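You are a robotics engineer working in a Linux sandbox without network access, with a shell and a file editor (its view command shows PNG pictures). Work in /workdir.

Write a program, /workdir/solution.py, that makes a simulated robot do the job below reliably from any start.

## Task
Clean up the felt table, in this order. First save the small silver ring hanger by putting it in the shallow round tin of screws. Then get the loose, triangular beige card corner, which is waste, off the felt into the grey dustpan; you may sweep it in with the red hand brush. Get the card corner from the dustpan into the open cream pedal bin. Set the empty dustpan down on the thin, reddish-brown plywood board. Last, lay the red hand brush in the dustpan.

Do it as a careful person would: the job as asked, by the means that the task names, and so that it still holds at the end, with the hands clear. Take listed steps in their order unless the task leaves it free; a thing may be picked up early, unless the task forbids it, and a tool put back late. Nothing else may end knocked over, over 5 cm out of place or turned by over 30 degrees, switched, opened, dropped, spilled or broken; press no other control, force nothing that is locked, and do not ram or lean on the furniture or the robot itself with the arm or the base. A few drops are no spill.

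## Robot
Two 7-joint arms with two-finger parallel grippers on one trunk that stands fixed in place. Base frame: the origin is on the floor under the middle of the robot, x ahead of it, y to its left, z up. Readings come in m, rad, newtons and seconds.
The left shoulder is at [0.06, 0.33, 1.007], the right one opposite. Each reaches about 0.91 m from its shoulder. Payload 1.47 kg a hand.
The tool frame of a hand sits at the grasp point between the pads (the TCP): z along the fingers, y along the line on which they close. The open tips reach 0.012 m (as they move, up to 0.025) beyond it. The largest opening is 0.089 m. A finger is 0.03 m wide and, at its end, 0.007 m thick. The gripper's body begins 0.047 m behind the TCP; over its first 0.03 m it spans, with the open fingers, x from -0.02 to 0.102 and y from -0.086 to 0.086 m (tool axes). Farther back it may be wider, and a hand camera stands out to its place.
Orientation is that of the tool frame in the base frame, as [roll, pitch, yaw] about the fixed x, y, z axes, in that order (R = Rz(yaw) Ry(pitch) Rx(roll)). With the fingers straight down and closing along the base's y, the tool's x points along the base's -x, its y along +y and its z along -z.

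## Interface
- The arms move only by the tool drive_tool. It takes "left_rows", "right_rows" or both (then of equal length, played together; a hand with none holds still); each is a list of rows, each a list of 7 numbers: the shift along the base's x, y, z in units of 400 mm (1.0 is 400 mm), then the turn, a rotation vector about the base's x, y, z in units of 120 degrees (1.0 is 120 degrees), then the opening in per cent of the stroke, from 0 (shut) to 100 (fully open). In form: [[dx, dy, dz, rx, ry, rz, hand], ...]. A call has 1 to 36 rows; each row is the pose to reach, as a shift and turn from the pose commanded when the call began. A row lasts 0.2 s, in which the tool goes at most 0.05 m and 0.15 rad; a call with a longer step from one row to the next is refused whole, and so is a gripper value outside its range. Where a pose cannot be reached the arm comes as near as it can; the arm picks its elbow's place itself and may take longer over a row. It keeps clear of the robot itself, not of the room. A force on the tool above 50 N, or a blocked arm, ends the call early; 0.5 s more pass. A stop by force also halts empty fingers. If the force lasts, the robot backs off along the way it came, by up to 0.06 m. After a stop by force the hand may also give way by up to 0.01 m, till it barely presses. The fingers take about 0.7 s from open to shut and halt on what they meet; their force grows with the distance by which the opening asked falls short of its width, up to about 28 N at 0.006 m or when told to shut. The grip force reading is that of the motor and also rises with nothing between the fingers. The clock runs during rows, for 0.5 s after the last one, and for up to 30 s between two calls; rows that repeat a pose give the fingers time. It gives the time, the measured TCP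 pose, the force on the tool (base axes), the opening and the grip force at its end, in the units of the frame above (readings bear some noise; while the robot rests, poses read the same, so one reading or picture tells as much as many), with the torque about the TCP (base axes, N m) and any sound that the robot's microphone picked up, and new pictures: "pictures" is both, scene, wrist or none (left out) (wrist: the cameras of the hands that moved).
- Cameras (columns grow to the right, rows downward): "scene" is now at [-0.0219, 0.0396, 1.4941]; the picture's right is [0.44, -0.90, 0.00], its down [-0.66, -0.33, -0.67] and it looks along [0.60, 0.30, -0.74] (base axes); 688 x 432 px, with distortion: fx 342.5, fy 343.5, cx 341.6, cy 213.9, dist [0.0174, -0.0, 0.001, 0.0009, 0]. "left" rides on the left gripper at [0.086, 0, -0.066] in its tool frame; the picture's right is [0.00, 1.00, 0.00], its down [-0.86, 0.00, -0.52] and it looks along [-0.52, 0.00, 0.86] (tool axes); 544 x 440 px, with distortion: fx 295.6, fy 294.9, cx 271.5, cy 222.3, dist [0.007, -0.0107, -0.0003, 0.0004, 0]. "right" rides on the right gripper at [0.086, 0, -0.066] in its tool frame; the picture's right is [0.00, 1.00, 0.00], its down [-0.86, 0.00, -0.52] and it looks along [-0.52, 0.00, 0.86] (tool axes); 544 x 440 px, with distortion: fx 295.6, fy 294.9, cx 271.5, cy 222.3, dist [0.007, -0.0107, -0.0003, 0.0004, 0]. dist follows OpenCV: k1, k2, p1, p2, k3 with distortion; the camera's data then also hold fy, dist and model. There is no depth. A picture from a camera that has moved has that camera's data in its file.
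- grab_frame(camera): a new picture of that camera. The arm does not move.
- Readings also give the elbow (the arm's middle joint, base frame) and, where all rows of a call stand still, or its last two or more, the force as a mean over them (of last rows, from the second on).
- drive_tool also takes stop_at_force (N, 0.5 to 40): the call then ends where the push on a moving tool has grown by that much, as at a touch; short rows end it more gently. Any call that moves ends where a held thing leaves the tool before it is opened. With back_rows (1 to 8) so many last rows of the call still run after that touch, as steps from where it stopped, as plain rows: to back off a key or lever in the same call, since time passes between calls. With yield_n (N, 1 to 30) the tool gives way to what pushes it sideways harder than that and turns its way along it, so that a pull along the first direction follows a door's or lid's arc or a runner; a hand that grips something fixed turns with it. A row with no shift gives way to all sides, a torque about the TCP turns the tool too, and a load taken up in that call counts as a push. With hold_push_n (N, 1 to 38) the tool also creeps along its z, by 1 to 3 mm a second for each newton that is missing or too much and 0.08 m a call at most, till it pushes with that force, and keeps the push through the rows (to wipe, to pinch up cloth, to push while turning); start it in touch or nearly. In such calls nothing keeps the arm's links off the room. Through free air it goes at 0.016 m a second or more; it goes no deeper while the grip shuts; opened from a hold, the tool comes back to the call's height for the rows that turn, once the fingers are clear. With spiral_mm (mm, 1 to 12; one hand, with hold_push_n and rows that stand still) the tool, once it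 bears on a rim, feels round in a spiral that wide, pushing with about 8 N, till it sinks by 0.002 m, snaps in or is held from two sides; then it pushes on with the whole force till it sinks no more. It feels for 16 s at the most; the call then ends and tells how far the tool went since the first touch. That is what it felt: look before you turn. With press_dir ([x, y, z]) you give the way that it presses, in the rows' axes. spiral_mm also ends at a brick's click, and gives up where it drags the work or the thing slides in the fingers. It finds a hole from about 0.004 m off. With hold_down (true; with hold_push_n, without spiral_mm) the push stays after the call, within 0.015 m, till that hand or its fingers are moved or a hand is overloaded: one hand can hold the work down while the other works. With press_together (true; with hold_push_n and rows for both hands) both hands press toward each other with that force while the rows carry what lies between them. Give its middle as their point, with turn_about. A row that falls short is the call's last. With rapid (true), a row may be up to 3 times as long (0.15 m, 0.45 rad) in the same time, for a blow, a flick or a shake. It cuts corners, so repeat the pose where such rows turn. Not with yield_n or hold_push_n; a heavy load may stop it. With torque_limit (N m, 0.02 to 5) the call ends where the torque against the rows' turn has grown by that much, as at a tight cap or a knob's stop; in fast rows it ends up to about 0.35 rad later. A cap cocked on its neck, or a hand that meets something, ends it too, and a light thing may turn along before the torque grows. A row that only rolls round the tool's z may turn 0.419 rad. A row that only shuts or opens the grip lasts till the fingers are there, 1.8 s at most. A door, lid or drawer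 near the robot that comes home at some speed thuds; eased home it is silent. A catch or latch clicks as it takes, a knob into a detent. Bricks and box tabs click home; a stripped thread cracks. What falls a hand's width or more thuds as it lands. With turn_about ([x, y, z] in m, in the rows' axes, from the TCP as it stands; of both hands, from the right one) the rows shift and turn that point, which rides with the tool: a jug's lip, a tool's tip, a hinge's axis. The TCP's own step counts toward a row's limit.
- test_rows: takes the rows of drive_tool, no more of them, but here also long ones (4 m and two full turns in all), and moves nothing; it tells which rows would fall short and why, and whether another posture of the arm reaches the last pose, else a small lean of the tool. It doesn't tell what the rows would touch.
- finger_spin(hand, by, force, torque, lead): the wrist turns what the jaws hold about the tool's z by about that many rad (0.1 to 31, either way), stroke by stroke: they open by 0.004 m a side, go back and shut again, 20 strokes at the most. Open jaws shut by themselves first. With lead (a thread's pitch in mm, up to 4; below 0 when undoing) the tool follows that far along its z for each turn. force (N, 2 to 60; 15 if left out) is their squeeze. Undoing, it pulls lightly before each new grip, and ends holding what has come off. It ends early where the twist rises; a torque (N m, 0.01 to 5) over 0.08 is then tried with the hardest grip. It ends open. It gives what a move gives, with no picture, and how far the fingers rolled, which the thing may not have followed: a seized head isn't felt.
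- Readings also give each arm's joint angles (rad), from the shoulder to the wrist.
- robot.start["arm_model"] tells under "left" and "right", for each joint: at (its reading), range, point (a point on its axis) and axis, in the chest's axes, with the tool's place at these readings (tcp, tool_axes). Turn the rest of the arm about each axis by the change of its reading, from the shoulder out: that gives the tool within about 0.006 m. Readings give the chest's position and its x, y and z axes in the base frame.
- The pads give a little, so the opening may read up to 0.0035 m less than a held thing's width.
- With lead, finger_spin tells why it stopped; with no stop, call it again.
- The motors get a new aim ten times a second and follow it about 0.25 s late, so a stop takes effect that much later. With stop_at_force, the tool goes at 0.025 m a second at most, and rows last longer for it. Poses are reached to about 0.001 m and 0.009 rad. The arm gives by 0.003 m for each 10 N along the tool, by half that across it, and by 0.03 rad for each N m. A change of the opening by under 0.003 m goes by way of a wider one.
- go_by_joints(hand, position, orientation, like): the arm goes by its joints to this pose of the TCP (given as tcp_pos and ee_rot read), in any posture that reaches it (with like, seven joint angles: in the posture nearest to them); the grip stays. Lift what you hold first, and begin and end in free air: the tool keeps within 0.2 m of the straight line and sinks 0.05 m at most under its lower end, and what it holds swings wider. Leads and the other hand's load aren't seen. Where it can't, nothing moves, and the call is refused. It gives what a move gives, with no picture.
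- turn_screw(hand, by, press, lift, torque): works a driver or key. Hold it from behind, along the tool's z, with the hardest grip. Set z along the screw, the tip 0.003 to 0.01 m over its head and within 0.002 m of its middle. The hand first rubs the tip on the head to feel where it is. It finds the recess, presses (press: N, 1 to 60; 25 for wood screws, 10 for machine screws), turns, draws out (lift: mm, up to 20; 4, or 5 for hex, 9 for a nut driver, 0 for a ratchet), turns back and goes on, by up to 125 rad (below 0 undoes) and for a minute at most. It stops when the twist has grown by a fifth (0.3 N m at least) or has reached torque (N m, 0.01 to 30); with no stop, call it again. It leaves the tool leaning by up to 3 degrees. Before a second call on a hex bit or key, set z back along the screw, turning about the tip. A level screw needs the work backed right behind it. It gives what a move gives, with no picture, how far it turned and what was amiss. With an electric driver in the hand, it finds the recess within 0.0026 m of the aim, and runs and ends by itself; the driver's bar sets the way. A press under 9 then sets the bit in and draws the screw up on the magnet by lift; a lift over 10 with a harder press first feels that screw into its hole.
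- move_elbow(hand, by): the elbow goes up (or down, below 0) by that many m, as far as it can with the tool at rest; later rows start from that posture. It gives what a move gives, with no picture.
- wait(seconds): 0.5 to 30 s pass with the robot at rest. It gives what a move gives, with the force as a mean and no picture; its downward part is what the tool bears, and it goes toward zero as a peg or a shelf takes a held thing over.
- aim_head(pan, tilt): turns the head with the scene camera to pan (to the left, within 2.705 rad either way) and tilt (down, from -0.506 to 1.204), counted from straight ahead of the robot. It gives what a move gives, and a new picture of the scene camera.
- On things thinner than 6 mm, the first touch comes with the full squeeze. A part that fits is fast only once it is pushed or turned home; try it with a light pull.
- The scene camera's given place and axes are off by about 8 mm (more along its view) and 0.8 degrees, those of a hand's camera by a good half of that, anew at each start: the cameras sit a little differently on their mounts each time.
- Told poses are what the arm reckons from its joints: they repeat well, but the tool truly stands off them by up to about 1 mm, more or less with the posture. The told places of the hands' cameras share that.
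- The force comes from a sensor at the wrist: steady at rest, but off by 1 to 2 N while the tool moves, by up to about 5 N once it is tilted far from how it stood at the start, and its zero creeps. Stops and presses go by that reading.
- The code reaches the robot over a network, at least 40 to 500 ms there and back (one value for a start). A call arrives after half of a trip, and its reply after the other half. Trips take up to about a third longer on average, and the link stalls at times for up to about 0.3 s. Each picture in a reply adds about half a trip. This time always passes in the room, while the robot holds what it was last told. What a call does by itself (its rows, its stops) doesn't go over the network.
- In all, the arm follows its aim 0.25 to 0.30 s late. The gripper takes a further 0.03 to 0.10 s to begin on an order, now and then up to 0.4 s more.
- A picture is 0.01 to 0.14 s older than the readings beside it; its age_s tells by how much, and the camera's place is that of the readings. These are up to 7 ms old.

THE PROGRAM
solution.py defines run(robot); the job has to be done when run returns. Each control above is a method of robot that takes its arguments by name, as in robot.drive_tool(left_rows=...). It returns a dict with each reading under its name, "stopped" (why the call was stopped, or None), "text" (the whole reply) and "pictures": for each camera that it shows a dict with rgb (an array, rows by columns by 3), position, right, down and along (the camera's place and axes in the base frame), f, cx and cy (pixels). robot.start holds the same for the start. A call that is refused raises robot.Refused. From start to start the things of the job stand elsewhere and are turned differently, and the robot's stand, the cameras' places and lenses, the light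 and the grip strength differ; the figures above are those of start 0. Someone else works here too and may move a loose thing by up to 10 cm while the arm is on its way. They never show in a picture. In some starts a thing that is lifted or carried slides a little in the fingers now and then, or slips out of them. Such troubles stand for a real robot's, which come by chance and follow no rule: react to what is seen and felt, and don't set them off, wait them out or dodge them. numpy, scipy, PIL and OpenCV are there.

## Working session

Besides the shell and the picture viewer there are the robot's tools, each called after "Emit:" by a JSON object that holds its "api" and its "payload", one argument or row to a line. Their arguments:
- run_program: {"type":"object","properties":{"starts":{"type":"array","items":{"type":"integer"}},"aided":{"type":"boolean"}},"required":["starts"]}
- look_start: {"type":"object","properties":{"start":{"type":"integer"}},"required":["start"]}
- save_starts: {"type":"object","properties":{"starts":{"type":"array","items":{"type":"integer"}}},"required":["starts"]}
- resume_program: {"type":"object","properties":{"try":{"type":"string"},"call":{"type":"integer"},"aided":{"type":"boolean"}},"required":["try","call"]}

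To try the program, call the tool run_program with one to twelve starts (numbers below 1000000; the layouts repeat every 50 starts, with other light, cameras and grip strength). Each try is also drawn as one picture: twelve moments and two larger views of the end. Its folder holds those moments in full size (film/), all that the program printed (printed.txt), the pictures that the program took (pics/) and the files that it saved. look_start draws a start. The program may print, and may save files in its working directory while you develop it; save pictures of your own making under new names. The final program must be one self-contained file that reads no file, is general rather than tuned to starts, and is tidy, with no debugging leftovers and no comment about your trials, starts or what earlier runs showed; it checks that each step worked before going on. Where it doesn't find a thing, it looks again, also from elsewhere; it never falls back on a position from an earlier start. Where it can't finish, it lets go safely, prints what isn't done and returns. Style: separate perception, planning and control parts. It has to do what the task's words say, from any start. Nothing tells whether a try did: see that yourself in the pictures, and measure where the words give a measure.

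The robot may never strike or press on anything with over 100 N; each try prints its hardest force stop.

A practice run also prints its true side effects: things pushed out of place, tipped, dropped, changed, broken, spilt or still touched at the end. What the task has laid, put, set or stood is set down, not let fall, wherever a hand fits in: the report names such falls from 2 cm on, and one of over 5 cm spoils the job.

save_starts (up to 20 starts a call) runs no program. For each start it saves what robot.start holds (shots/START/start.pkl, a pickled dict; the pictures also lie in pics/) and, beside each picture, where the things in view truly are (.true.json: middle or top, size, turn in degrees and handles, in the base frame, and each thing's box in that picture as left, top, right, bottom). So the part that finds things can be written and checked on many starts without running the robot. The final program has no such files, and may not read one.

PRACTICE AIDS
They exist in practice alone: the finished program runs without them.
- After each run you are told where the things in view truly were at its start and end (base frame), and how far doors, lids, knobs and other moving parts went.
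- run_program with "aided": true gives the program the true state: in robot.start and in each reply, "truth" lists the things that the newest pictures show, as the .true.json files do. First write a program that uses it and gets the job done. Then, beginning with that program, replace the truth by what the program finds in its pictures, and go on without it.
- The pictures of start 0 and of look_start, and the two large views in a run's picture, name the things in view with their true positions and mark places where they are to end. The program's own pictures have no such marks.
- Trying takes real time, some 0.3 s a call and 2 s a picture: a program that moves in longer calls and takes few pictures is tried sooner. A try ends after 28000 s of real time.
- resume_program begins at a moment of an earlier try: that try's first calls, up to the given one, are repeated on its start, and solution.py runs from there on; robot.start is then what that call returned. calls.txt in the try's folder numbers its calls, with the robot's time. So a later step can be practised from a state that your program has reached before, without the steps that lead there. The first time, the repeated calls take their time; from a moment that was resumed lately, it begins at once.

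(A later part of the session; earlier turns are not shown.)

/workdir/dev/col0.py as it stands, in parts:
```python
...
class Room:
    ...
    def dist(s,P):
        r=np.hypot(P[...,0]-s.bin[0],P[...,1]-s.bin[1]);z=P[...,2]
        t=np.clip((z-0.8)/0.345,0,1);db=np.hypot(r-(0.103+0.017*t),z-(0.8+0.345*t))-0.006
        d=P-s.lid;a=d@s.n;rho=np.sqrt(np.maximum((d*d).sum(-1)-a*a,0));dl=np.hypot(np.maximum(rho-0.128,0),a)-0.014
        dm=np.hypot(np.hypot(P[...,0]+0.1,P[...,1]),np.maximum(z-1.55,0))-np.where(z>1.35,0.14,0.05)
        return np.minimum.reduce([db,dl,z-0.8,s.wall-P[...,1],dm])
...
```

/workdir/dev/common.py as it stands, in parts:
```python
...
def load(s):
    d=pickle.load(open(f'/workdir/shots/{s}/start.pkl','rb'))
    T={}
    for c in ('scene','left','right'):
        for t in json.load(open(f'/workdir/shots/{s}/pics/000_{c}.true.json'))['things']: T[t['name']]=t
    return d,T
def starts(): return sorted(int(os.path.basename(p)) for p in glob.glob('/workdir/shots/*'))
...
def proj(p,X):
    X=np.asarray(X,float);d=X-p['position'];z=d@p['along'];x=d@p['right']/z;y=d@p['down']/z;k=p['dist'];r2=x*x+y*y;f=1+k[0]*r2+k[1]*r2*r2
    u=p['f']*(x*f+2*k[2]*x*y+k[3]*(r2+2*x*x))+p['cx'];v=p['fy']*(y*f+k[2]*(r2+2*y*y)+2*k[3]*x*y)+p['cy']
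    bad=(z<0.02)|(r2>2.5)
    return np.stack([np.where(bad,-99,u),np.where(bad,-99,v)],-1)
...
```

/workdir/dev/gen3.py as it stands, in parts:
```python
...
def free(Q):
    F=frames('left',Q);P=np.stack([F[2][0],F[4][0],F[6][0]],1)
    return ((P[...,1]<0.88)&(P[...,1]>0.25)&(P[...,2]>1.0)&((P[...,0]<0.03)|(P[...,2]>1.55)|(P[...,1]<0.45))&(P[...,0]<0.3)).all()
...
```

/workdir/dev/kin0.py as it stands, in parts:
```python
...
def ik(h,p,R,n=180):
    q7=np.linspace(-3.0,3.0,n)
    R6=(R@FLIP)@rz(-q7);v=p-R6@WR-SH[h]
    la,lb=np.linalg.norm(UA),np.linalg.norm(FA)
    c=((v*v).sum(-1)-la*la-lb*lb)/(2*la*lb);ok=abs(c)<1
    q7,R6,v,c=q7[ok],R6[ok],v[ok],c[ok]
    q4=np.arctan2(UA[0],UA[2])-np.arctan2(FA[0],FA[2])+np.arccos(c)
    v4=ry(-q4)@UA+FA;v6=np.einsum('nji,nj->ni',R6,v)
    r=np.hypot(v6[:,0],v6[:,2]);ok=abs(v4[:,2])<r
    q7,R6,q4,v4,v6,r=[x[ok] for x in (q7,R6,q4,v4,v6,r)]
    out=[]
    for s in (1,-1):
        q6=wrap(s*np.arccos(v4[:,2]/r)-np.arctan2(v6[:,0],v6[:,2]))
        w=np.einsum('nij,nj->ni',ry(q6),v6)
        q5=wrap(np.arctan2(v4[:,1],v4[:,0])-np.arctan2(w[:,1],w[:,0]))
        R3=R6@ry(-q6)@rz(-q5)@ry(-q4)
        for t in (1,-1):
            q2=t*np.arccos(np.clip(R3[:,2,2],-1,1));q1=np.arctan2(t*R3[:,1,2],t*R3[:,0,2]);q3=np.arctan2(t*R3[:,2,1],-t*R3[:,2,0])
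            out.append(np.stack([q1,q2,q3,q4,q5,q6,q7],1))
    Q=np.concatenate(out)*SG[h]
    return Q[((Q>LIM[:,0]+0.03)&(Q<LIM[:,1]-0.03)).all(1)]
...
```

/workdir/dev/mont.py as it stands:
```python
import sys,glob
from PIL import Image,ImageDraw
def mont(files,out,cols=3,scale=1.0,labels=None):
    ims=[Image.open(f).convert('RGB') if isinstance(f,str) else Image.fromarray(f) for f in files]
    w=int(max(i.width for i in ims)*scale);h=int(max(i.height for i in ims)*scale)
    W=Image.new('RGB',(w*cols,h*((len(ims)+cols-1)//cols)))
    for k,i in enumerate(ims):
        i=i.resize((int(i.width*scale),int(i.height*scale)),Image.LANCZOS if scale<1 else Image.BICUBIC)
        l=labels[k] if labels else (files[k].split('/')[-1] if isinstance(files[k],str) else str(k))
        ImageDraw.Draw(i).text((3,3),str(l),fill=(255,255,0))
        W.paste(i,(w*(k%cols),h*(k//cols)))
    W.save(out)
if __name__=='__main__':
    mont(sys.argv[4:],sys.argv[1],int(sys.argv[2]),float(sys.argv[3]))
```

```bash
cd /workdir; grep -v "^left_\|^right_\|^chest" runs/008_start13/printed.txt | cut -c1-230 | head -60; python3 dev/mont.py view/a.png 4 0.8 $(ls runs/008_start13/pics/*.png | tail -n +4)
```

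```text
open 3.5 None p [0.3005, -0.3001, 0.8498] q [-0.382, -0.754, 0.586, 2.95, 0.497, 0.92, 2.896] E [-0.086, -0.24, 1.2509] F [0.1, -0.1, 0.0] M [0.02, 0.02, 0.01] w 0.089 0.0
touch 100 6.4 stopped in row 5 (right hand): the force on the tool changed by as much as was asked; the commanded pose now lies on the row's line, as far along as the tool got p [0.3001, -0.3002, 0.8123] q [-0.433, -0.628, 0.709, 
time: 6.4
right joints allow a turn about the tool's z of: [0.349, -6.283]
head pan, tilt: [0.604, 0.777]
stopped in row 5 (right hand): the force on the tool changed by as much as was asked; the commanded pose now lies on the row's line, as far along as the tool got
 7.7 None p [0.2996, -0.3002, 0.8321] q [-0.426, -0.716, 0.668, 2.974, 0.571, 0.855, 2.857] E [-0.073, -0.2341, 1.2551] F [-0.4, 0.1, -0.2] M [-0.03, -0.06, 0.0] w 0.089 0.0
open 9.1 None p [0.3, -0.2999, 0.8321] q [-0.426, -0.714, 0.668, 2.972, 0.571, 0.855, 2.857] E [-0.073, -0.2341, 1.2551] F [0.2, 0.2, 0.0] M [-0.03, 0.02, 0.0] w 0.0669 0.0
touch 75 10.9 stopped in row 2 (right hand): the force on the tool changed by as much as was asked; the commanded pose now lies on the row's line, as far along as the tool got p [0.2998, -0.3, 0.8195] q [-0.429, -0.661, 0.695, 2.9
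 12.1 None p [0.2993, -0.3001, 0.84] q [-0.424, -0.749, 0.654, 2.965, 0.56, 0.895, 2.859] E [-0.0809, -0.2319, 1.25] F [0.5, 0.1, -0.3] M [-0.02, 0.07, 0.0] w 0.0669 0.1
open 13.5 None p [0.2995, -0.3001, 0.84] q [-0.426, -0.745, 0.654, 2.964, 0.56, 0.895, 2.859] E [-0.08, -0.2321, 1.2509] F [-0.1, 0.3, -0.1] M [-0.05, -0.01, 0.0] w 0.0442 0.0
touch 50 15.5 stopped in row 3 (right hand): the force on the tool changed by as much as was asked; the commanded pose now lies on the row's line, as far along as the tool got p [0.3002, -0.3001, 0.8238] q [-0.429, -0.679, 0.688, 
 16.6 None p [0.2995, -0.3, 0.8435] q [-0.424, -0.759, 0.648, 2.958, 0.555, 0.913, 2.859] E [-0.083, -0.23, 1.2481] F [-0.1, -0.1, 0.0] M [0.01, -0.01, 0.0] w 0.0442 0.0
open 18.3 None p [0.2996, -0.2999, 0.8435] q [-0.426, -0.757, 0.648, 2.957, 0.553, 0.913, 2.859] E [-0.083, -0.2299, 1.2491] F [0.0, 0.2, -0.3] M [-0.03, 0.01, 0.0] w 0.0221 0.1
touch 25 20.3 stopped in row 3 (right hand): the force on the tool changed by as much as was asked; the commanded pose now lies on the row's line, as far along as the tool got p [0.2996, -0.3002, 0.8254] q [-0.429, -0.689, 0.684, 
 21.5 None p [0.2996, -0.3002, 0.8456] q [-0.426, -0.766, 0.644, 2.957, 0.553, 0.922, 2.859] E [-0.0851, -0.2299, 1.2471] F [0.5, 0.0, 0.0] M [-0.01, 0.07, 0.0] w 0.0221 0.1
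open 22.9 None p [0.2998, -0.3002, 0.8454] q [-0.428, -0.764, 0.646, 2.955, 0.552, 0.922, 2.859] E [-0.084, -0.23, 1.2482] F [0.0, -0.1, -0.1] M [0.01, 0.0, 0.0] w 0.0 22.8
touch 0 25.0 stopped in row 3 (right hand): the force on the tool changed by as much as was asked; the commanded pose now lies on the row's line, as far along as the tool got p [0.2996, -0.2999, 0.8247] q [-0.429, -0.686, 0.686, 2
 26.2 None p [0.2993, -0.2999, 0.8448] q [-0.426, -0.766, 0.646, 2.957, 0.555, 0.92, 2.859] E [-0.085, -0.23, 1.247] F [0.4, -0.1, -0.2] M [0.02, 0.07, -0.01] w 0.0 22.9
 38.2 None p [0.4003, -0.2203, 1.0] q [-0.511, -0.536, 0.686, 2.323, 0.349, 1.271, 1.567] E [-0.0239, -0.2451, 1.2801] F [0.2, 0.3, 0.0] M [-0.05, 0.05, 0.01] w 0.0 22.7
 39.4 None p [0.4004, -0.2202, 1.0001] q [-0.513, -0.538, 0.688, 2.323, 0.349, 1.271, 1.571] E [-0.0239, -0.2451, 1.2801] F [0.0, 0.1, -0.1] M [-0.02, 0.0, 0.01] w 0.0 22.8
 42.3 None p [0.4004, -0.2202, 1.0001] q [-0.51, -0.536, 0.686, 2.323, 0.349, 1.271, 1.562] E [-0.0239, -0.2451, 1.2801] F [0.1, 0.2, -0.1] M [-0.03, 0.02, 0.0] w 0.0358 0.0
 45.2 None p [0.4004, -0.2202, 1.0001] q [-0.51, -0.536, 0.686, 2.323, 0.349, 1.271, 1.562] E [-0.0239, -0.2451, 1.2801] F [0.3, -0.2, 0.0] M [0.02, 0.05, 0.0] w 0.089 0.1
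 50.4 None p [0.4, -0.2204, 1.0001] q [-0.871, -0.766, 0.915, 2.302, 0.592, 1.398, 2.915] E [-0.024, -0.1658, 1.2399] F [0.0, 0.2, -0.1] M [-0.04, 0.0, 0.01] w 0.089 0.0
no ik
still 71.8 None p [0.4999, 0.15, 0.9999] q [-1.599, -1.309, 1.126, 1.841, 1.18, 1.908, 2.714] E [0.115, 0.054, 1.105] F [-0.1, 0.0, 0.2] M [-0.01, -0.01, 0.0] w 0.089 0.0
down 73.3 None p [0.4995, 0.1497, 0.9503] q [-1.564, -1.384, 1.192, 1.939, 1.251, 1.843, 2.698] E [0.1072, 0.045, 1.0801] F [0.1, 0.4, 0.3] M [-0.06, 0.03, 0.0] w 0.089 0.1
up 74.6 None p [0.5001, 0.1506, 0.9997] q [-1.595, -1.3, 1.131, 1.843, 1.173, 1.897, 2.717] E [0.114, 0.055, 1.107] F [0.0, 0.1, 0.3] M [-0.01, 0.01, 0.0] w 0.089 0.1
 76.9 None p [0.4999, -0.0032, 0.9992] q [-1.689, -1.518, 0.974, 1.508, 1.55, 2.171, 3.063] E [0.1369, 0.0461, 1.0521] F [-0.1, -0.1, 0.0] M [0.02, 0.0, 0.0] w 0.089 0.0
 79.3 None p [0.4998, 0.197, 0.9996] q [-1.808, -1.557, 0.944, 1.876, 1.34, 2.159, 2.524] E [0.1699, 0.056, 1.0419] F [-0.3, -0.4, 0.6] M [0.05, -0.04, 0.0] w 0.089 0.0
still 82.2 None p [0.4998, 0.1971, 0.9996] q [-1.808, -1.557, 0.944, 1.874, 1.339, 2.159, 2.524] E [0.1699, 0.056, 1.0419] F [-0.4, -0.1, 0.3] M [0.02, -0.07, -0.01] w 0.089 0.1
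still 90.1 None p [0.4999, 0.1499, 0.9995] q [-1.077, 0.44, 1.672, 1.929, -0.457, 1.288, -2.403] E [0.1629, 0.4109, 1.2741] F [0.1, 0.3, 0.1] M [-0.05, 0.03, -0.01] w 0.089 0.1
down 91.5 None p [0.5001, 0.1497, 0.9499] q [-1.014, 0.447, 1.564, 2.026, -0.494, 1.161, -2.384] E [0.1721, 0.4099, 1.2709] F [0.0, -0.2, 0.0] M [0.02, 0.0, 0.02] w 0.089 0.0
up 92.9 None p [0.5002, 0.1503, 1.0001] q [-1.082, 0.431, 1.67, 1.93, -0.45, 1.285, -2.409] E [0.161, 0.409, 1.2751] F [0.6, 0.0, 0.3] M [0.0, 0.09, 0.0] w 0.089 0.0
 95.2 None p [0.4998, -0.0498, 0.9995] q [-0.086, 0.639, 1.147, 1.436, -0.583, 1.436, -2.08] E [0.256, 0.299, 1.2289] F [0.1, 0.4, 0.1] M [-0.06, 0.02, -0.02] w 0.089 0.1
 97.6 None p [0.4994, 0.15, 0.9999] q [-1.098, 0.393, 1.667, 1.936, -0.412, 1.267, -2.44] E [0.1559, 0.4019, 1.28] F [0.3, -0.4, 0.6] M [0.06, 0.05, 0.0] w 0.089 0.1
still 100.6 None p [0.4994, 0.1501, 0.9997] q [-1.093, 0.391, 1.662, 1.934, -0.412, 1.269, -2.438] E [0.1561, 0.4009, 1.2801] F [0.1, -0.1, 0.3] M [0.02, 0.03, -0.01] w 0.089 0.1
no ik
goq stopped (left hand): the force on the tool passed its limit at 50 N (the readings are from after the stop); the commanded pose is now the measured one [ 0.18 -0.21 -0.01 -0.14  0.11 -0.07  0.1 ]
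into bin wall True time: 105.7
head pan, tilt: [0.604, 0.777]
stops so far: 1, the hardest at 50 N
stopped (left hand): the force on the tool passed its limit at 50 N (the readings are from after the stop); the commanded pose is now the measured one
```

View /workdir/view/a.png

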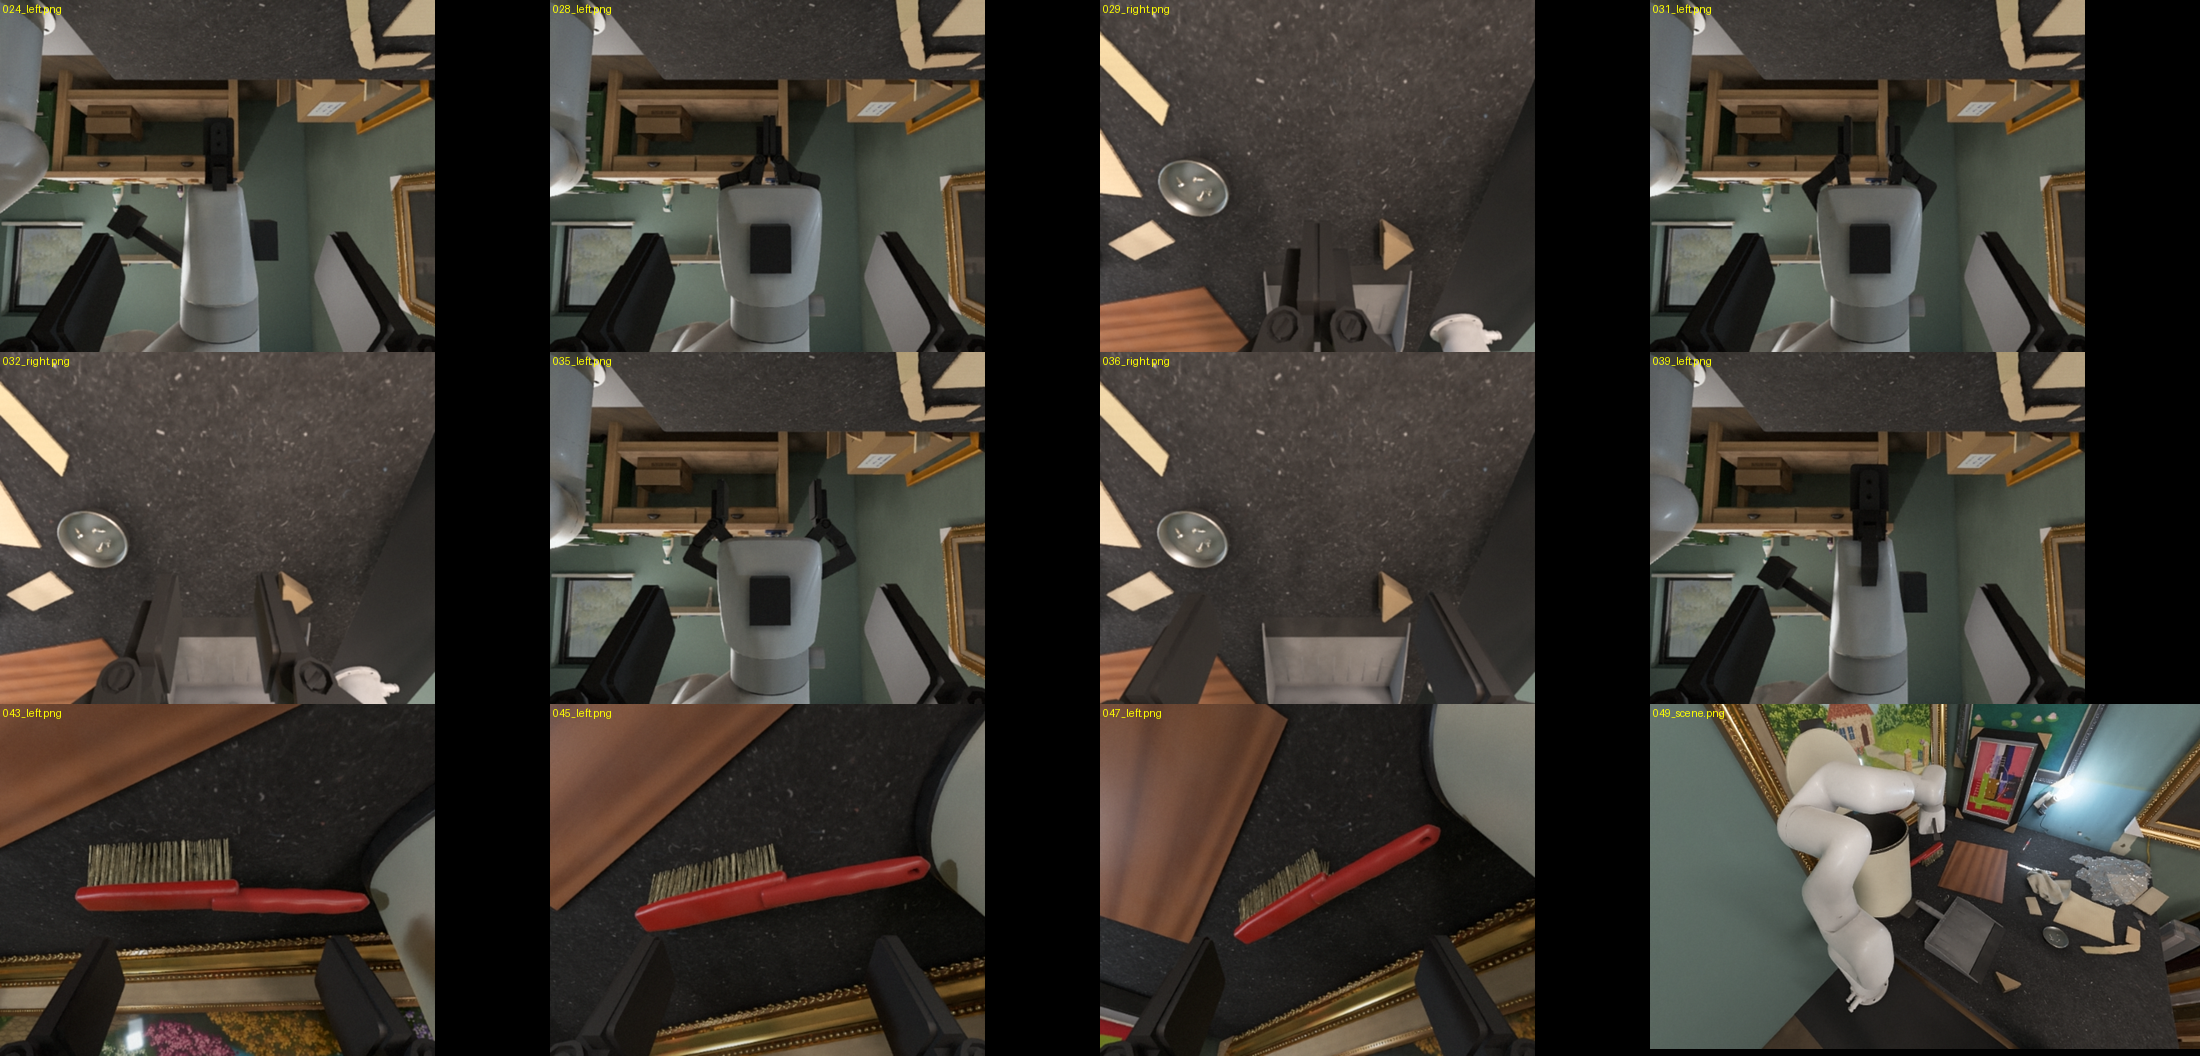

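```bash
cd /workdir; cat > dev/src/00_head.py <<'E'
"""Clean up the felt table.

The hanger goes into the screw tin, the card corner into the dustpan and from there into the
pedal bin, the dustpan onto the plywood board, and the brush into the dustpan.

Parts: geometry, models of the robot and the things, perception, planning, control, the job.
All lengths are in metres and all angles in radians, in the robot's base frame.
"""
from collections import namedtuple
from functools import cached_property

import cv2
import numpy as np
from scipy.optimize import least_squares
from scipy.spatial.transform import Rotation

TABLE = 0.80
UP = np.array([0.0, 0.0, 1.0])
HANDS = ("left", "right")


class Trouble(Exception):
    """A step that cannot be done as planned."""


# ======================================================================================
# Geometry
# ======================================================================================

def turn(angle, i, j):
    """Rotation matrices that turn axis i toward axis j."""
    angle = np.asarray(angle, float)
    out = np.zeros(angle.shape + (3, 3))
    out[..., i, i] = out[..., j, j] = np.cos(angle)
    out[..., j, i] = np.sin(angle)
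    out[..., i, j] = -out[..., j, i]
    out[..., 3 - i - j, 3 - i - j] = 1.0
    return out


def rot_x(angle):
    return turn(angle, 1, 2)


def rot_y(angle):
    return turn(angle, 2, 0)


def rot_z(angle):
    return turn(angle, 0, 1)


def wrap(angle):
    return (angle + np.pi) % (2 * np.pi) - np.pi


def norm(v):
    return np.linalg.norm(v, axis=-1)


def unit(v):
    v = np.asarray(v, float)
    return v / norm(v)[..., None]


def heading(angle):
    return np.array([np.cos(angle), np.sin(angle), 0.0])


def bearing(v):
    return np.arctan2(v[1], v[0])


class Pose(namedtuple("Pose", "p R")):
    """A place and an orientation; a @ b chains two of them."""

    @staticmethod
    def flat(x, y, yaw, z=TABLE):
        return Pose(np.array([x, y, z], float), rot_z(yaw))

    def __matmul__(self, other):
        return Pose(self.p + self.R @ other.p, self.R @ other.R)

    def inverse(self):
        return Pose(-self.p @ self.R, self.R.T)

    def place(self, points):
        return np.asarray(points, float) @ self.R.T + self.p

    def local(self, points):
        return (np.asarray(points, float) - self.p) @ self.R

    def shifted(self, by):
        return Pose(self.p + by, self.R)

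    def raised(self, by):
        return self.shifted(by * UP)

    def turn_to(self, other):
        return Rotation.from_matrix(other.R @ self.R.T).as_rotvec()

    def toward(self, other, share):
        spin = Rotation.from_rotvec(self.turn_to(other) * share).as_matrix()
        return Pose(self.p + (other.p - self.p) * share, spin @ self.R)

    @property
    def yaw(self):
        return bearing(self.R[:, 0])


def line_of_poses(start, end, step, turn_step):
    """Evenly spaced poses after start, up to and including end."""
    count = int(max(norm(end.p - start.p) / step, norm(start.turn_to(end)) / turn_step)) + 1
    return [start.toward(end, k / count) for k in range(1, count + 1)]


def box(x0, x1, y0, y1, z0, z1):
    return np.array([(x, y, z) for x in (x0, x1) for y in (y0, y1) for z in (z0, z1)])


def ring(radius, z, count=28):
    a = np.linspace(0, 2 * np.pi, count, endpoint=False)
    return np.stack([radius * np.cos(a), radius * np.sin(a), np.full(count, z)], 1)


def box_distance(points, low, high):
    """Signed distance of points from an axis-aligned box."""
    d = np.maximum(low - points, points - high)
    return norm(np.maximum(d, 0)) + np.minimum(d.max(-1), 0)

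E
cat > dev/src/10_arm.py <<'E'

# ======================================================================================
# Model of the robot
# ======================================================================================

SHOULDER = {"left": np.array([0.06, 0.33, 1.007]), "right": np.array([0.06, -0.33, 1.007])}
JOINT_SIGN = {"left": np.array([-1.0, 1, -1, 1, -1, 1, -1]), "right": np.ones(7)}
JOINT_LOW = np.array([-3.054, -2.024, -3.054, -0.052, -3.054, -1.658, -3.054])
JOINT_HIGH = np.array([3.054, 2.059, 3.054, 3.159, 3.054, 3.106, 3.054])
UPPER_ARM = np.array([0.0525, 0.0, 0.293])
FOREARM = np.array([-0.0775, 0.0, 0.3425])
WRIST_TO_TCP = np.array([-0.076, 0.0, 0.2468])
TOOL_FLIP = np.diag([-1.0, -1.0, 1.0])
FINGERS_DOWN = np.diag([-1.0, 1.0, -1.0])
FULL_OPENING = 0.089
HAND_CAMERA = Pose(np.array([0.086, 0.0, -0.066]),
                   np.array([[0.0, -0.856, -0.517], [1.0, 0.0, 0.0], [0.0, -0.517, 0.856]]))
HEAD = np.array([-0.10, 0.0, 1.55])

# Balls (x, y, z, radius) that enclose each link of the left arm; the right arm is its mirror.
LINK_BALLS = [np.array(balls) for balls in (
    [(0, 0, -.2, .066), (0, 0, -.13, .064), (0, 0, -.06, .066), (0, 0, 0, .064)],
    [(0, -.083, 0, .058), (0, -.088, .055, .052), (0, -.083, .11, .056), (0, -.04, .11, .053),
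     (0, 0, .11, .054), (0, 0, .16, .052)],
    [(-.0525, 0, -.09, .051), (-.048, 0, -.045, .053), (-.025, -.01, -.01, .06),
     (0, -.02, 0, .053), (0, .025, 0, .05)],
    [(0, .073, 0, .051), (-.038, .076, .048, .047), (-.0775, .068, .095, .051),
     (-.0775, .03, .1, .05), (-.0775, 0, .1, .048), (-.0775, 0, .145, .048)],
    [(0, 0, -.16, .047), (0, .012, -.12, .044), (0, .045, -.085, .04), (0, .056, -.045, .039),
     (0, .053, 0, .047)],
    [(0, .01, 0, .046), (0, -.02, 0, .045), (-.04, -.005, .005, .049), (-.08, 0, 0, .048),
     (-.076, 0, .045, .045), (-.076, 0, .085, .043)],
)]
PALM_BALLS = np.array([
    (0, 0, -.155, .043), (0, .012, -.122, .044), (0, -.012, -.122, .044), (0, .022, -.092, .037),
    (0, -.022, -.092, .037), (0, .028, -.068, .029), (0, -.028, -.068, .029), (0, 0, -.068, .029),
    (-.038, 0, -.1, .028), (.094, 0, -.076, .026), (.07, 0, -.098, .015), (.05, 0, -.112, .015)])


def tip_reach(opening):
    """How far the fingertips stand beyond the TCP."""
    return np.interp(opening, [0, .022, .044, .067, .089], [.025, .0255, .0238, .0195, .0123])


def hand_balls(opening):
    """Balls that enclose the gripper and its camera, in the tool frame."""
    tip, half = tip_reach(opening), opening / 2
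    finger = [(x, half + .004, tip - back, .007)
              for x in (-.009, 0, .009) for back in (.007, .019, .031)]
    finger += [(0, half + .011, tip - .042, .016), (0, .044 + .3 * opening, tip - .076, .017),
               (0, .028 + .4 * opening, tip - .06, .016)]
    finger = np.array(finger)
    return np.vstack([PALM_BALLS, finger, finger * [1, -1, 1, 1]])


def link_frames(hand, joints):
    """Origins and axes of the six links and of the tool, for any batch of joint angles."""
    q = np.asarray(joints) * JOINT_SIGN[hand]
    axes = [rot_z(q[..., 0])]
    for k in range(1, 7):
        axes.append(axes[-1] @ (rot_y if k % 2 else rot_z)(q[..., k]))
    axes[6] = axes[6] @ TOOL_FLIP
    shoulder = np.broadcast_to(SHOULDER[hand], q.shape[:-1] + (3,))
    elbow = shoulder + axes[2] @ UPPER_ARM
    wrist = elbow + axes[3] @ FOREARM
    tcp = wrist + axes[5] @ WRIST_TO_TCP
    return list(zip((shoulder, shoulder, elbow, elbow, wrist, wrist, tcp), axes))


def tool_pose(hand, joints):
    return Pose(*link_frames(hand, joints)[6])


def arm_balls(hand, joints, tool_balls):
    """Centres and radii of the balls round an arm, and the link that each belongs to."""
    mirror = [1, 1 if hand == "left" else -1, 1, 1]
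    groups = [balls * mirror for balls in LINK_BALLS] + [tool_balls]
    centres = [origin[..., None, :] + balls[:, :3] @ np.swapaxes(axes, -1, -2)
               for (origin, axes), balls in zip(link_frames(hand, joints), groups)]
    link = np.repeat(np.arange(7), [len(balls) for balls in groups])
    return np.concatenate(centres, -2), np.vstack(groups)[:, 3], link


def joint_room(joints):
    """The least distance of any joint from its stops."""
    return np.minimum(joints - JOINT_LOW, JOINT_HIGH - joints).min(-1)


def postures(hand, pose, count=72):
    """Joint angles that reach a tool pose, in closed form for a spread of last-joint angles."""
    q7 = np.linspace(-2.85, 2.85, count)
    axes6 = pose.R @ TOOL_FLIP @ rot_z(-q7)
    reach = pose.p - axes6 @ WRIST_TO_TCP - SHOULDER[hand]
    upper, fore = norm(UPPER_ARM), norm(FOREARM)
    cosine = (norm(reach) ** 2 - upper ** 2 - fore ** 2) / (2 * upper * fore)
    straight = np.arctan2(UPPER_ARM[0], UPPER_ARM[2]) - np.arctan2(FOREARM[0], FOREARM[2])
    q4 = straight + np.arccos(np.clip(cosine, -1, 1))
    in4 = rot_y(-q4) @ UPPER_ARM + FOREARM
    in6 = np.einsum("nji,nj->ni", axes6, reach)
    ratio = in4[:, 2] / np.hypot(in6[:, 0], in6[:, 2])
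    ok = (abs(cosine) < 1) & (abs(ratio) < 1)
    q7, q4, axes6, in4, in6, ratio = (a[ok] for a in (q7, q4, axes6, in4, in6, ratio))
    found = []
    for wrist_side in (1, -1):
        q6 = wrap(wrist_side * np.arccos(ratio) - np.arctan2(in6[:, 0], in6[:, 2]))
        in5 = np.einsum("nij,nj->ni", rot_y(q6), in6)
        q5 = wrap(np.arctan2(in4[:, 1], in4[:, 0]) - np.arctan2(in5[:, 1], in5[:, 0]))
        axes3 = axes6 @ rot_y(-q6) @ rot_z(-q5) @ rot_y(-q4)
        for side in (1, -1):
            q1 = np.arctan2(side * axes3[:, 1, 2], side * axes3[:, 0, 2])
            q2 = side * np.arccos(np.clip(axes3[:, 2, 2], -1, 1))
            q3 = np.arctan2(side * axes3[:, 2, 1], -side * axes3[:, 2, 0])
            found.append(np.stack([q1, q2, q3, q4, q5, q6, q7], 1))
    found = np.concatenate(found) * JOINT_SIGN[hand]
    return found[joint_room(found) > 0.2]


def follow(hand, joints, poses):
    """The joint angles along a line of poses when the joints move as little as they can.

    Takes a batch of start postures. Returns the angles at each pose and the worst miss.
    """
    q = np.array(joints, float)
    track, miss = [], np.zeros(len(q))
    for pose in poses:
        for sweep in range(4):
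            frames = link_frames(hand, q)
            tcp, axes = frames[6]
            spin = 0.5 * np.cross(axes, pose.R, axis=-2).sum(-1)
            error = np.concatenate([pose.p - tcp, 0.3 * spin], -1)
            if sweep == 3 or norm(error).max() < 3e-4:
                break
            axis = np.stack([R[..., 1 if k % 2 else 2] for k, (_, R) in enumerate(frames)], 1)
            axis = axis * JOINT_SIGN[hand][:, None]
            lever = tcp[:, None] - np.stack([origin for origin, _ in frames], 1)
            jac = np.concatenate([np.cross(axis, lever), 0.3 * axis], -1)
            gram = np.swapaxes(jac, 1, 2) @ jac + 3e-5 * np.eye(6)
            q = q + np.clip((jac @ np.linalg.solve(gram, error[..., None]))[..., 0], -0.4, 0.4)
        track.append(q)
        miss = np.maximum(miss, norm(error))
    return np.stack(track, 1), miss

E
cat > dev/src/30_view.py <<'E'

# ======================================================================================
# Perception: cameras
# ======================================================================================

class Grid:
    """A raster laid over a level plane; rows run along x and columns along y."""

    def __init__(self, low, high, cell):
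        self.low, self.cell = np.array(low[:2], float), cell
        self.shape = tuple(np.ceil((np.array(high[:2]) - self.low) / cell).astype(int))

    def points(self, z):
        x, y = (self.low[k] + self.cell * np.arange(self.shape[k]) for k in (0, 1))
        return np.stack(np.broadcast_arrays(x[:, None], y[None, :], z), -1)

    def point(self, row, col, z):
        return np.stack(np.broadcast_arrays(self.low[0] + self.cell * np.asarray(row),
                                            self.low[1] + self.cell * np.asarray(col), z), -1)

    def index(self, points):
        """Rows and columns of points, held within the raster."""
        at = np.round((np.asarray(points)[..., :2] - self.low) / self.cell).astype(int)
        return np.clip(at[..., 0], 0, self.shape[0] - 1), np.clip(at[..., 1], 0, self.shape[1] - 1)


def blur(image, sigma):
    return cv2.GaussianBlur(np.asarray(image, np.float32), (0, 0), sigma)


def grow(mask, by):
    """Dilate a mask by so many pixels, or erode it if that is below zero."""
    disc = cv2.getStructuringElement(cv2.MORPH_ELLIPSE, (2 * abs(by) + 1,) * 2)
    return (cv2.dilate if by > 0 else cv2.erode)(mask.astype(np.uint8), disc) > 0


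class View:
    """One picture, with the camera's place and the parts of it that the robot hides."""

    def __init__(self, camera, picture, mounts, robot_balls):
        self.camera, self.mounts, self.rgb = camera, mounts, picture["rgb"]
        axes = np.stack([picture[k] for k in ("right", "down", "along")], 1)
        self.told = Pose(np.array(picture["position"]), Rotation.from_matrix(axes).as_matrix())
        self.focal = np.array([picture["f"], picture.get("fy", picture["f"])])
        self.centre = np.array([picture["cx"], picture["cy"]])
        self.dist = np.array(picture.get("dist", np.zeros(5)), float)
        self.size = self.rgb.shape[:2]
        self.free = ~self.cover(self.told, *robot_balls)

    @property
    def pose(self):
        return self.told @ self.mounts.offset[self.camera]

    def pixels(self, local):
        """Pixels of points given in the camera's frame; those out of sight lie far outside."""
        depth = np.maximum(local[..., 2], 0.01)
        x, y = np.clip(local[..., 0] / depth, -2.2, 2.2), np.clip(local[..., 1] / depth, -2.2, 2.2)
        r2 = np.minimum(x * x + y * y, 2.0)
        k1, k2, p1, p2 = self.dist[:4]
        scale = 1 + r2 * (k1 + k2 * r2)
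        bent = np.stack([x * scale + 2 * p1 * x * y + p2 * (r2 + 2 * x * x),
                         y * scale + 2 * p2 * x * y + p1 * (r2 + 2 * y * y)], -1)
        return bent * self.focal + self.centre

    def project(self, points):
        return self.pixels(self.pose.local(points))

    def rays(self, pixels):
        """Directions of pixels in the camera's frame."""
        normal = (np.asarray(pixels, float).reshape(-1, 1, 2) - self.centre) / self.focal
        flat = cv2.undistortPoints(normal, np.eye(3), self.dist).reshape(-1, 2)
        return np.column_stack([flat, np.ones(len(flat))])

    def on_plane(self, pixels, z):
        return meet_plane(self.pose, self.rays(pixels), z)

    def cover(self, camera, centres, radii):
        """The mask of the pixels that balls cover."""
        mask = np.zeros(self.size, np.uint8)
        for centre, radius in zip(camera.local(centres), radii):
            if centre[2] > 0.3 * radius and norm(centre) > 1.2 * radius:
                side = unit(np.cross(centre, [0.01, 1.0, 0.0]))
                axes = np.stack([side, np.cross(unit(centre), side), unit(centre)])
                wide = radius / np.sqrt(1 - (radius / norm(centre)) ** 2)
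                outline = self.pixels(centre + ring(wide, 0, 12) @ axes)
                cv2.fillConvexPoly(mask, cv2.convexHull(np.round(outline).astype(np.int32)), 1)
        return mask > 0

    def sample(self, image, points):
        """The values of an image at a raster of points, and zero where these are out of sight."""
        uv = self.project(points).astype(np.float32)
        return cv2.remap(np.asarray(image, np.float32), uv[..., 0], uv[..., 1], cv2.INTER_LINEAR)

    @cached_property
    def light(self):
        """The logarithm of the brightness."""
        return np.log(self.rgb.astype(np.float32).mean(2) + 8)


def meet_plane(camera, rays, z):
    world = rays @ camera.R.T
    return camera.p + world * ((z - camera.p[2]) / np.minimum(world[:, 2], -1e-3))[:, None]


class Mounts:
    """Finds how each camera truly sits, by making all pictures agree on the felt's speckles."""

    CAMERAS = ("scene", "left", "right")
    SPREAD = np.array([[.006, .006, .010, .010, .010, .010]] + [[.003, .003, .005, .005, .005, .005]] * 2)
    GRID = Grid((0.0, -1.2), (1.3, 1.2), 0.002)
    PATCH, SEARCH = 22, 26

    def __init__(self):
        self.errors = np.zeros((3, 6))
        self.offset = self.offsets(self.errors)
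        self.maps, self.ties = [], []

    def offsets(self, errors):
        return {camera: Pose(e[:3], Rotation.from_rotvec(e[3:]).as_matrix())
                for camera, e in zip(self.CAMERAS, errors)}

    def speckles(self, view):
        """The fine pattern of the felt, seen from above, and where it is in plain sight."""
        points = self.GRID.points(TABLE)
        light = view.sample(blur(view.light, 0.5), points)
        pattern = np.clip(blur(light, 0.9) - blur(light, 3.5), -0.12, 0.12)
        near = norm(points - view.pose.p) < 1.35
        plain = (view.sample(grow(view.free & view.felt, -2), points) > 0.99) & near
        return pattern * plain, plain

    def add(self, view):
        """Tie a picture to the earlier ones, and solve for the mounts again."""
        pattern, plain = self.speckles(view)
        entry = (view, view.pose, pattern, plain)
        shared = [np.count_nonzero(plain & other[3]) for other in self.maps]
        for k in np.argsort(shared)[::-1][:4]:
            self.tie(entry, self.maps[k])
        self.maps.append(entry)
        if self.ties:
            fit = least_squares(self.misfit, (self.errors / self.SPREAD).ravel(), max_nfev=15)
            self.errors = fit.x.reshape(3, 6) * self.SPREAD
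            self.offset = self.offsets(self.errors)

    def tie(self, first, second):
        half, reach = self.PATCH, self.PATCH + self.SEARCH
        share = cv2.blur((first[3] & second[3]).astype(np.float32), (2 * half + 1,) * 2)
        rows, cols = np.nonzero(share[reach:-reach:half, reach:-reach:half] > 0.8)
        pairs = []
        for k in np.unique(np.linspace(0, len(rows) - 1, min(len(rows), 70)).astype(int)):
            row, col = reach + rows[k] * half, reach + cols[k] * half
            patch = first[2][row - half:row + half + 1, col - half:col + half + 1]
            field = second[2][row - reach:row + reach + 1, col - reach:col + reach + 1]
            score = cv2.matchTemplate(field, patch, cv2.TM_CCORR_NORMED)
            r, c = np.unravel_index(score.argmax(), score.shape)
            if 0 < r < len(score) - 1 and 0 < c < len(score) - 1 and score[r, c] > 5 * score.std():
                dr, dc = (0.5 * (a - b) / (a + b - 2 * score[r, c]) for a, b in (
                    (score[r - 1, c], score[r + 1, c]), (score[r, c - 1], score[r, c + 1])))
                pairs.append((row, col, row + r + dr - self.SEARCH, col + c + dc - self.SEARCH))
        if len(pairs) >= 4:
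            pairs = np.array(pairs)
            self.ties.append([(view, pose.local(self.GRID.point(*pairs[:, k:k + 2].T, TABLE)))
                              for k, (view, pose, _, _) in ((0, first), (2, second))])

    def misfit(self, scaled):
        offset = self.offsets(scaled.reshape(3, 6) * self.SPREAD)
        parts = [scaled]
        for tie in self.ties:
            a, b = (meet_plane(view.told @ offset[view.camera], rays, TABLE) for view, rays in tie)
            gap = (a - b)[:, :2].ravel() / 0.003
            parts.append(gap / (1 + gap ** 2) ** 0.3 * min(1.0, np.sqrt(15 / len(a))))
        return np.concatenate(parts)

E
cat > dev/colors.py <<'E'
import sys; sys.path.insert(0,'/workdir/dev')
from common import *
np.set_printoptions(precision=2,suppress=True,linewidth=200)
def samp(p,X):
    uv=proj(p,X);H,W=p['rgb'].shape[:2]
    if not(3<uv[0]<W-4 and 3<uv[1]<H-4): return None
    u,v=np.round(uv).astype(int);return np.median(p['rgb'][v-2:v+3,u-2:u+3].reshape(-1,3),0)
for s in starts()[:24]:
    d,T=load(s)
    for c in ('scene','right'):
        p=d['pictures'][c];pan=np.array(T['dustpan']['centre'])
        out=[]
        b=np.array(T['pedal bin']['centre']);dirn=p['position']-b;dirn[2]=0;dirn/=np.linalg.norm(dirn)
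        for X in (pan*[1,1,0]+[-0.05,-0.3,0.8],pan+[0,-0.02,-0.03],np.array(T['plywood backing board']['centre']),np.array(T['card corner']['centre'])+[0,0,0.013],b+0.11*dirn):
            v=samp(p,X);out.append('%3d %3d %3d'%tuple(v) if v is not None else '           ')
        print('%2d'%s,c[0],' | '.join(out))
E
python3 dev/colors.py
```

```text
 0 s  63  58  54 | 135 125 120 | 157 103  79 |  68  60  56 | 166 152 131
 0 r  65  60  57 | 141 132 127 | 156 103  74 |  89  72  55 | 187 173 153
 1 s  44  41  40 | 109 102  99 | 128  83  59 |  73  61  53 | 208 191 168
 1 r  40  37  35 |             |             | 164 130  96 |            
 2 s  46  44  41 |  94  90  88 | 116  75  52 | 154 125  95 | 204 190 170
 2 r  43  41  42 |             |             | 156 131 101 |            
 3 s  35  34  30 | 100  94  89 | 113  75  51 |  90  74  54 | 172 161 142
 3 r  44  40  37 |             |             | 166 134  94 |            
 4 s  58  54  53 |  95  93  91 | 130  84  62 | 183 152 118 | 210 200 184
 4 r  44  43  41 |             | 119  80  54 |  84  73  58 |            
 5 s  34  33  32 |  85  84  82 | 116  78  56 |  38  35  33 | 190 182 166
 5 r  41  41  40 |             | 144  96  64 | 164 140 107 |            
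 6 s  44  46  44 |  87  86  86 | 128  85  63 |  44  35  26 | 204 198 182
 6 r  47  45  42 |             | 128  81  53 | 152 125  93 |            
 7 s  37  38  38 |  80  83  80 | 109  78  57 |  46  40  27 | 165 166 147
 7 r  42  37  34 |             | 128  80  52 | 162 130  91 |            
 8 s  48  42  39 |  96  86  80 | 119  72  48 | 167 129  92 | 193 171 146
 8 r  53  51  49 | 113 109 106 | 146  96  66 |  83  69  55 |            
 9 s  39  36  32 | 105  96  88 | 132  92  74 | 157 123  87 | 101  92  73
 9 r             | 118 110 103 | 144  98  74 |             | 112 104  83
10 s  41  41  40 |  85  85  84 | 110  77  57 |  58  49  35 | 179 175 158
10 r  53  48  45 |             | 153  96  63 |  65  47  30 |            
11 s  43  39  38 |  94  88  85 | 121  76  56 | 134 107  79 | 210 194 172
11 r  49  47  43 |             |             | 150 125  88 |            
12 s  42  39  36 |  96  89  85 | 122  77  54 | 160 128  95 | 206 187 163
12 r  50  48  46 |             |             |  57  46  35 |            
13 s  39  36  34 |  86  82  78 | 116  77  58 | 132 105  77 | 181 169 147
13 r  56  50  46 |             | 133  82  55 | 163 127  91 |            
14 s  51  49  47 | 121 115 112 | 136  90  63 | 178 149 112 | 195 184 165
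14 r  49  47  45 |             |             | 168 141 105 |            
15 s  49  50  49 | 107 109 108 | 128  94  74 | 169 148 113 | 137 135 116
15 r  54  49  45 | 115 106  98 | 133  86  61 | 169 142 105 | 155 139 116
16 s  53  50  46 |  98  91  87 | 134  85  61 |  24  22  19 | 198 179 153
16 r  55  50  46 |             | 148  94  62 | 194 157 116 |            
17 s  32  31  29 |  94  92  88 |  99  65  45 | 132 108  80 | 179 171 152
17 r  42  41  39 |             |             | 157 134 102 |            
18 s  39  36  36 | 108 102 101 | 126  81  57 |  42  38  36 | 178 164 150
18 r  47  45  43 |             |             |             |            
19 s  53  48  43 | 105  97  89 | 143  92  62 |  42  37  33 | 210 193 168
19 r  52  53  49 |             |             | 152 130  98 |            
20 s  51  48  46 |  88  82  81 | 122  79  58 | 168 137 104 | 194 177 156
20 r  43  42  41 |             | 124  82  58 | 162 137 103 |            
21 s  54  52  51 | 108 105 105 | 146  99  76 | 155 129 100 | 217 208 192
21 r  55  51  50 |             | 153  98  67 | 158 128  95 |            
22 s  38  36  33 |  94  90  84 | 118  80  58 | 157 128  91 | 185 174 152
22 r  54  51  46 |             | 150  97  66 | 208 172 125 |            
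23 s  43  40  38 | 112 104 101 | 135  85  59 | 171 139 104 | 185 168 148
23 r  43  42  40 |             |             | 163 138 105 |            
```

```bash
cd /workdir; python3 - <<'E'
s=open('dev/src/30_view.py').read()
old=s[s.index('    @cached_property\n    def light'):s.index('def meet_plane')]
new='''    @cached_property
    def colour(self):
        """Logarithms of brightness, red over green and green over blue, all taken from the felt's."""
        r, g, b = np.moveaxis(np.log(blur(self.rgb, 0.6) + 5), 2, 0)
        colour = np.stack([(r + 2 * g + b) / 4, r - g, g - b])
        rows, cols = (a.ravel() for a in np.mgrid[0:self.size[0]:6, 0:self.size[1]:6])
        spots = self.on_plane(np.stack([cols, rows], 1), TABLE)
        near = self.free[rows, cols] & (spots[:, 0] > 0.15) & (norm(spots[:, :2]) < 1.2)
        values = colour[:, rows, cols].T
        grey = near & (abs(values[:, 1:] - 0.04).max(1) < 0.13) & (values[:, 0] < np.log(105))
        if grey.sum() < 40:
            return colour - np.array([np.log(50), 0.05, 0.04], np.float32)[:, None, None]
        values = values[grey]
        values = values[values[:, 0] < np.percentile(values[:, 0], 25) + 0.5]
        return colour - np.median(values, 0)[:, None, None]

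    @cached_property
    def felt(self):
        """The mask of what looks like felt."""
        light, red, yellow = (cv2.medianBlur(np.ascontiguousarray(c), 5) for c in self.colour)
        return (light < 0.5) & (abs(red) < 0.1) & (yellow < 0.1) & (yellow > -0.25)


'''
s=s.replace(old,new).replace("view.sample(blur(view.light, 0.5), points)","view.sample(view.colour[0], points)")
s=s.replace("grow(view.free & view.felt, -2)","grow(view.free & ~grow(grow(~view.felt, -3), 4), -2)")
open('dev/src/30_view.py','w').write(s)
E
cat >> dev/common.py <<'E'
def src():
    return ''.join(open(f).read() for f in sorted(glob.glob('/workdir/dev/src/*.py')))
def module():
    import types,sys
    open('/tmp/sol_mod.py','w').write(src());m=types.ModuleType('sol');exec(compile(src(),'/tmp/sol_mod.py','exec'),m.__dict__);return m
def balls_of(S,r):
    C=[];R=[]
    for h in S.HANDS:
        c,rr,_=S.arm_balls(h,np.array(r[h+'_joint angles']),S.hand_balls(r[h+'_gripper_width']));C.append(c);R.append(rr)
    return np.vstack(C),np.concatenate(R)*1.1+0.003
E
cat > dev/tcal.py <<'E'
import sys,time; sys.path.insert(0,'/workdir/dev')
from common import *; from mont import mont
S=module();np.set_printoptions(precision=4,suppress=True,linewidth=200)
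d,T=load(1);L=[d]+pickle.load(open('runs/004_start1/log.pkl','rb'))
M=S.Mounts();V=[]
for r in L:
    for c,p in r['pictures'].items():
        v=S.View(c,p,M,balls_of(S,r));t=time.time();n=len(M.ties);M.add(v);V.append(v)
        print(c,round(time.time()-t,2),[len(x[0][1]) for x in M.ties[n:]],(M.errors*1000).round(1).ravel())
offs=M.offset
for tie in M.ties:
    a,b=(S.meet_plane(v.pose,r,0.8) for v,r in tie);print(tie[0][0].camera,tie[1][0].camera,len(a),np.median(S.norm(a-b)).round(4),end=' | ')
ims=[]
for v in V:
    im=v.rgb.copy();im[~v.free]=im[~v.free]//2+np.uint8([0,0,100])
    for n,sz in (('plywood backing board',(0.195,0.145)),('card corner',(0.027,0.027)),('dustpan',(0.1715,0.1225))):
        t=T[n];P=S.Pose.flat(*t['centre'][:2],np.radians(t['yaw']),0.804 if n[0]!='c' else 0.827).place([[a*sz[0],b*sz[1],0] for a,b in((1,1),(1,-1),(-1,-1),(-1,1))])
        if (v.pose.local(P)[:,2]>0.05).all(): cv2.polylines(im,[np.round(v.project(P)*8).astype(np.int32)],True,(0,255,0),1,cv2.LINE_AA,3)
    ims.append(im)
mont([ims[k] for k in (0,1,2,3,10,12)],'view/a.png',3,0.9)
pickle.dump(M.errors,open('dev/err1.pkl','wb'))
E
timeout 300 python3 dev/tcal.py
```

```text
scene 0.2 [] [0. 0. 0. 0. 0. 0. 0. 0. 0. 0. 0. 0. 0. 0. 0. 0. 0. 0.]
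right 0.11 [50] [  3.2   1.  -13.5  -3.6  14.8  -4.1  -0.    0.   -0.   -0.    0.    0.    1.3   0.1   0.9   0.1   1.6   0.4]
left 0.12 [68, 62] [  1.1   1.2 -11.2  -5.3  16.   -4.6  -1.8   1.5  -3.5  -2.5  -2.4  -1.3   2.6  -0.4   1.3   2.2   2.3  -0.1]Traceback (most recent call last):
  File "/workdir/dev/tcal.py", line 8, in <module>
    v=S.View(c,p,M,balls_of(S,r));t=time.time();n=len(M.ties);M.add(v);V.append(v)
                   ~~~~~~~~^^^^^
  File "/workdir/dev/common.py", line 45, in balls_of
    c,rr,_=S.arm_balls(h,np.array(r[h+'_joint angles']),S.hand_balls(r[h+'_gripper_width']));C.append(c);R.append(rr)
                                  ~^^^^^^^^^^^^^^^^^^^
KeyError: 'left_joint angles'
```

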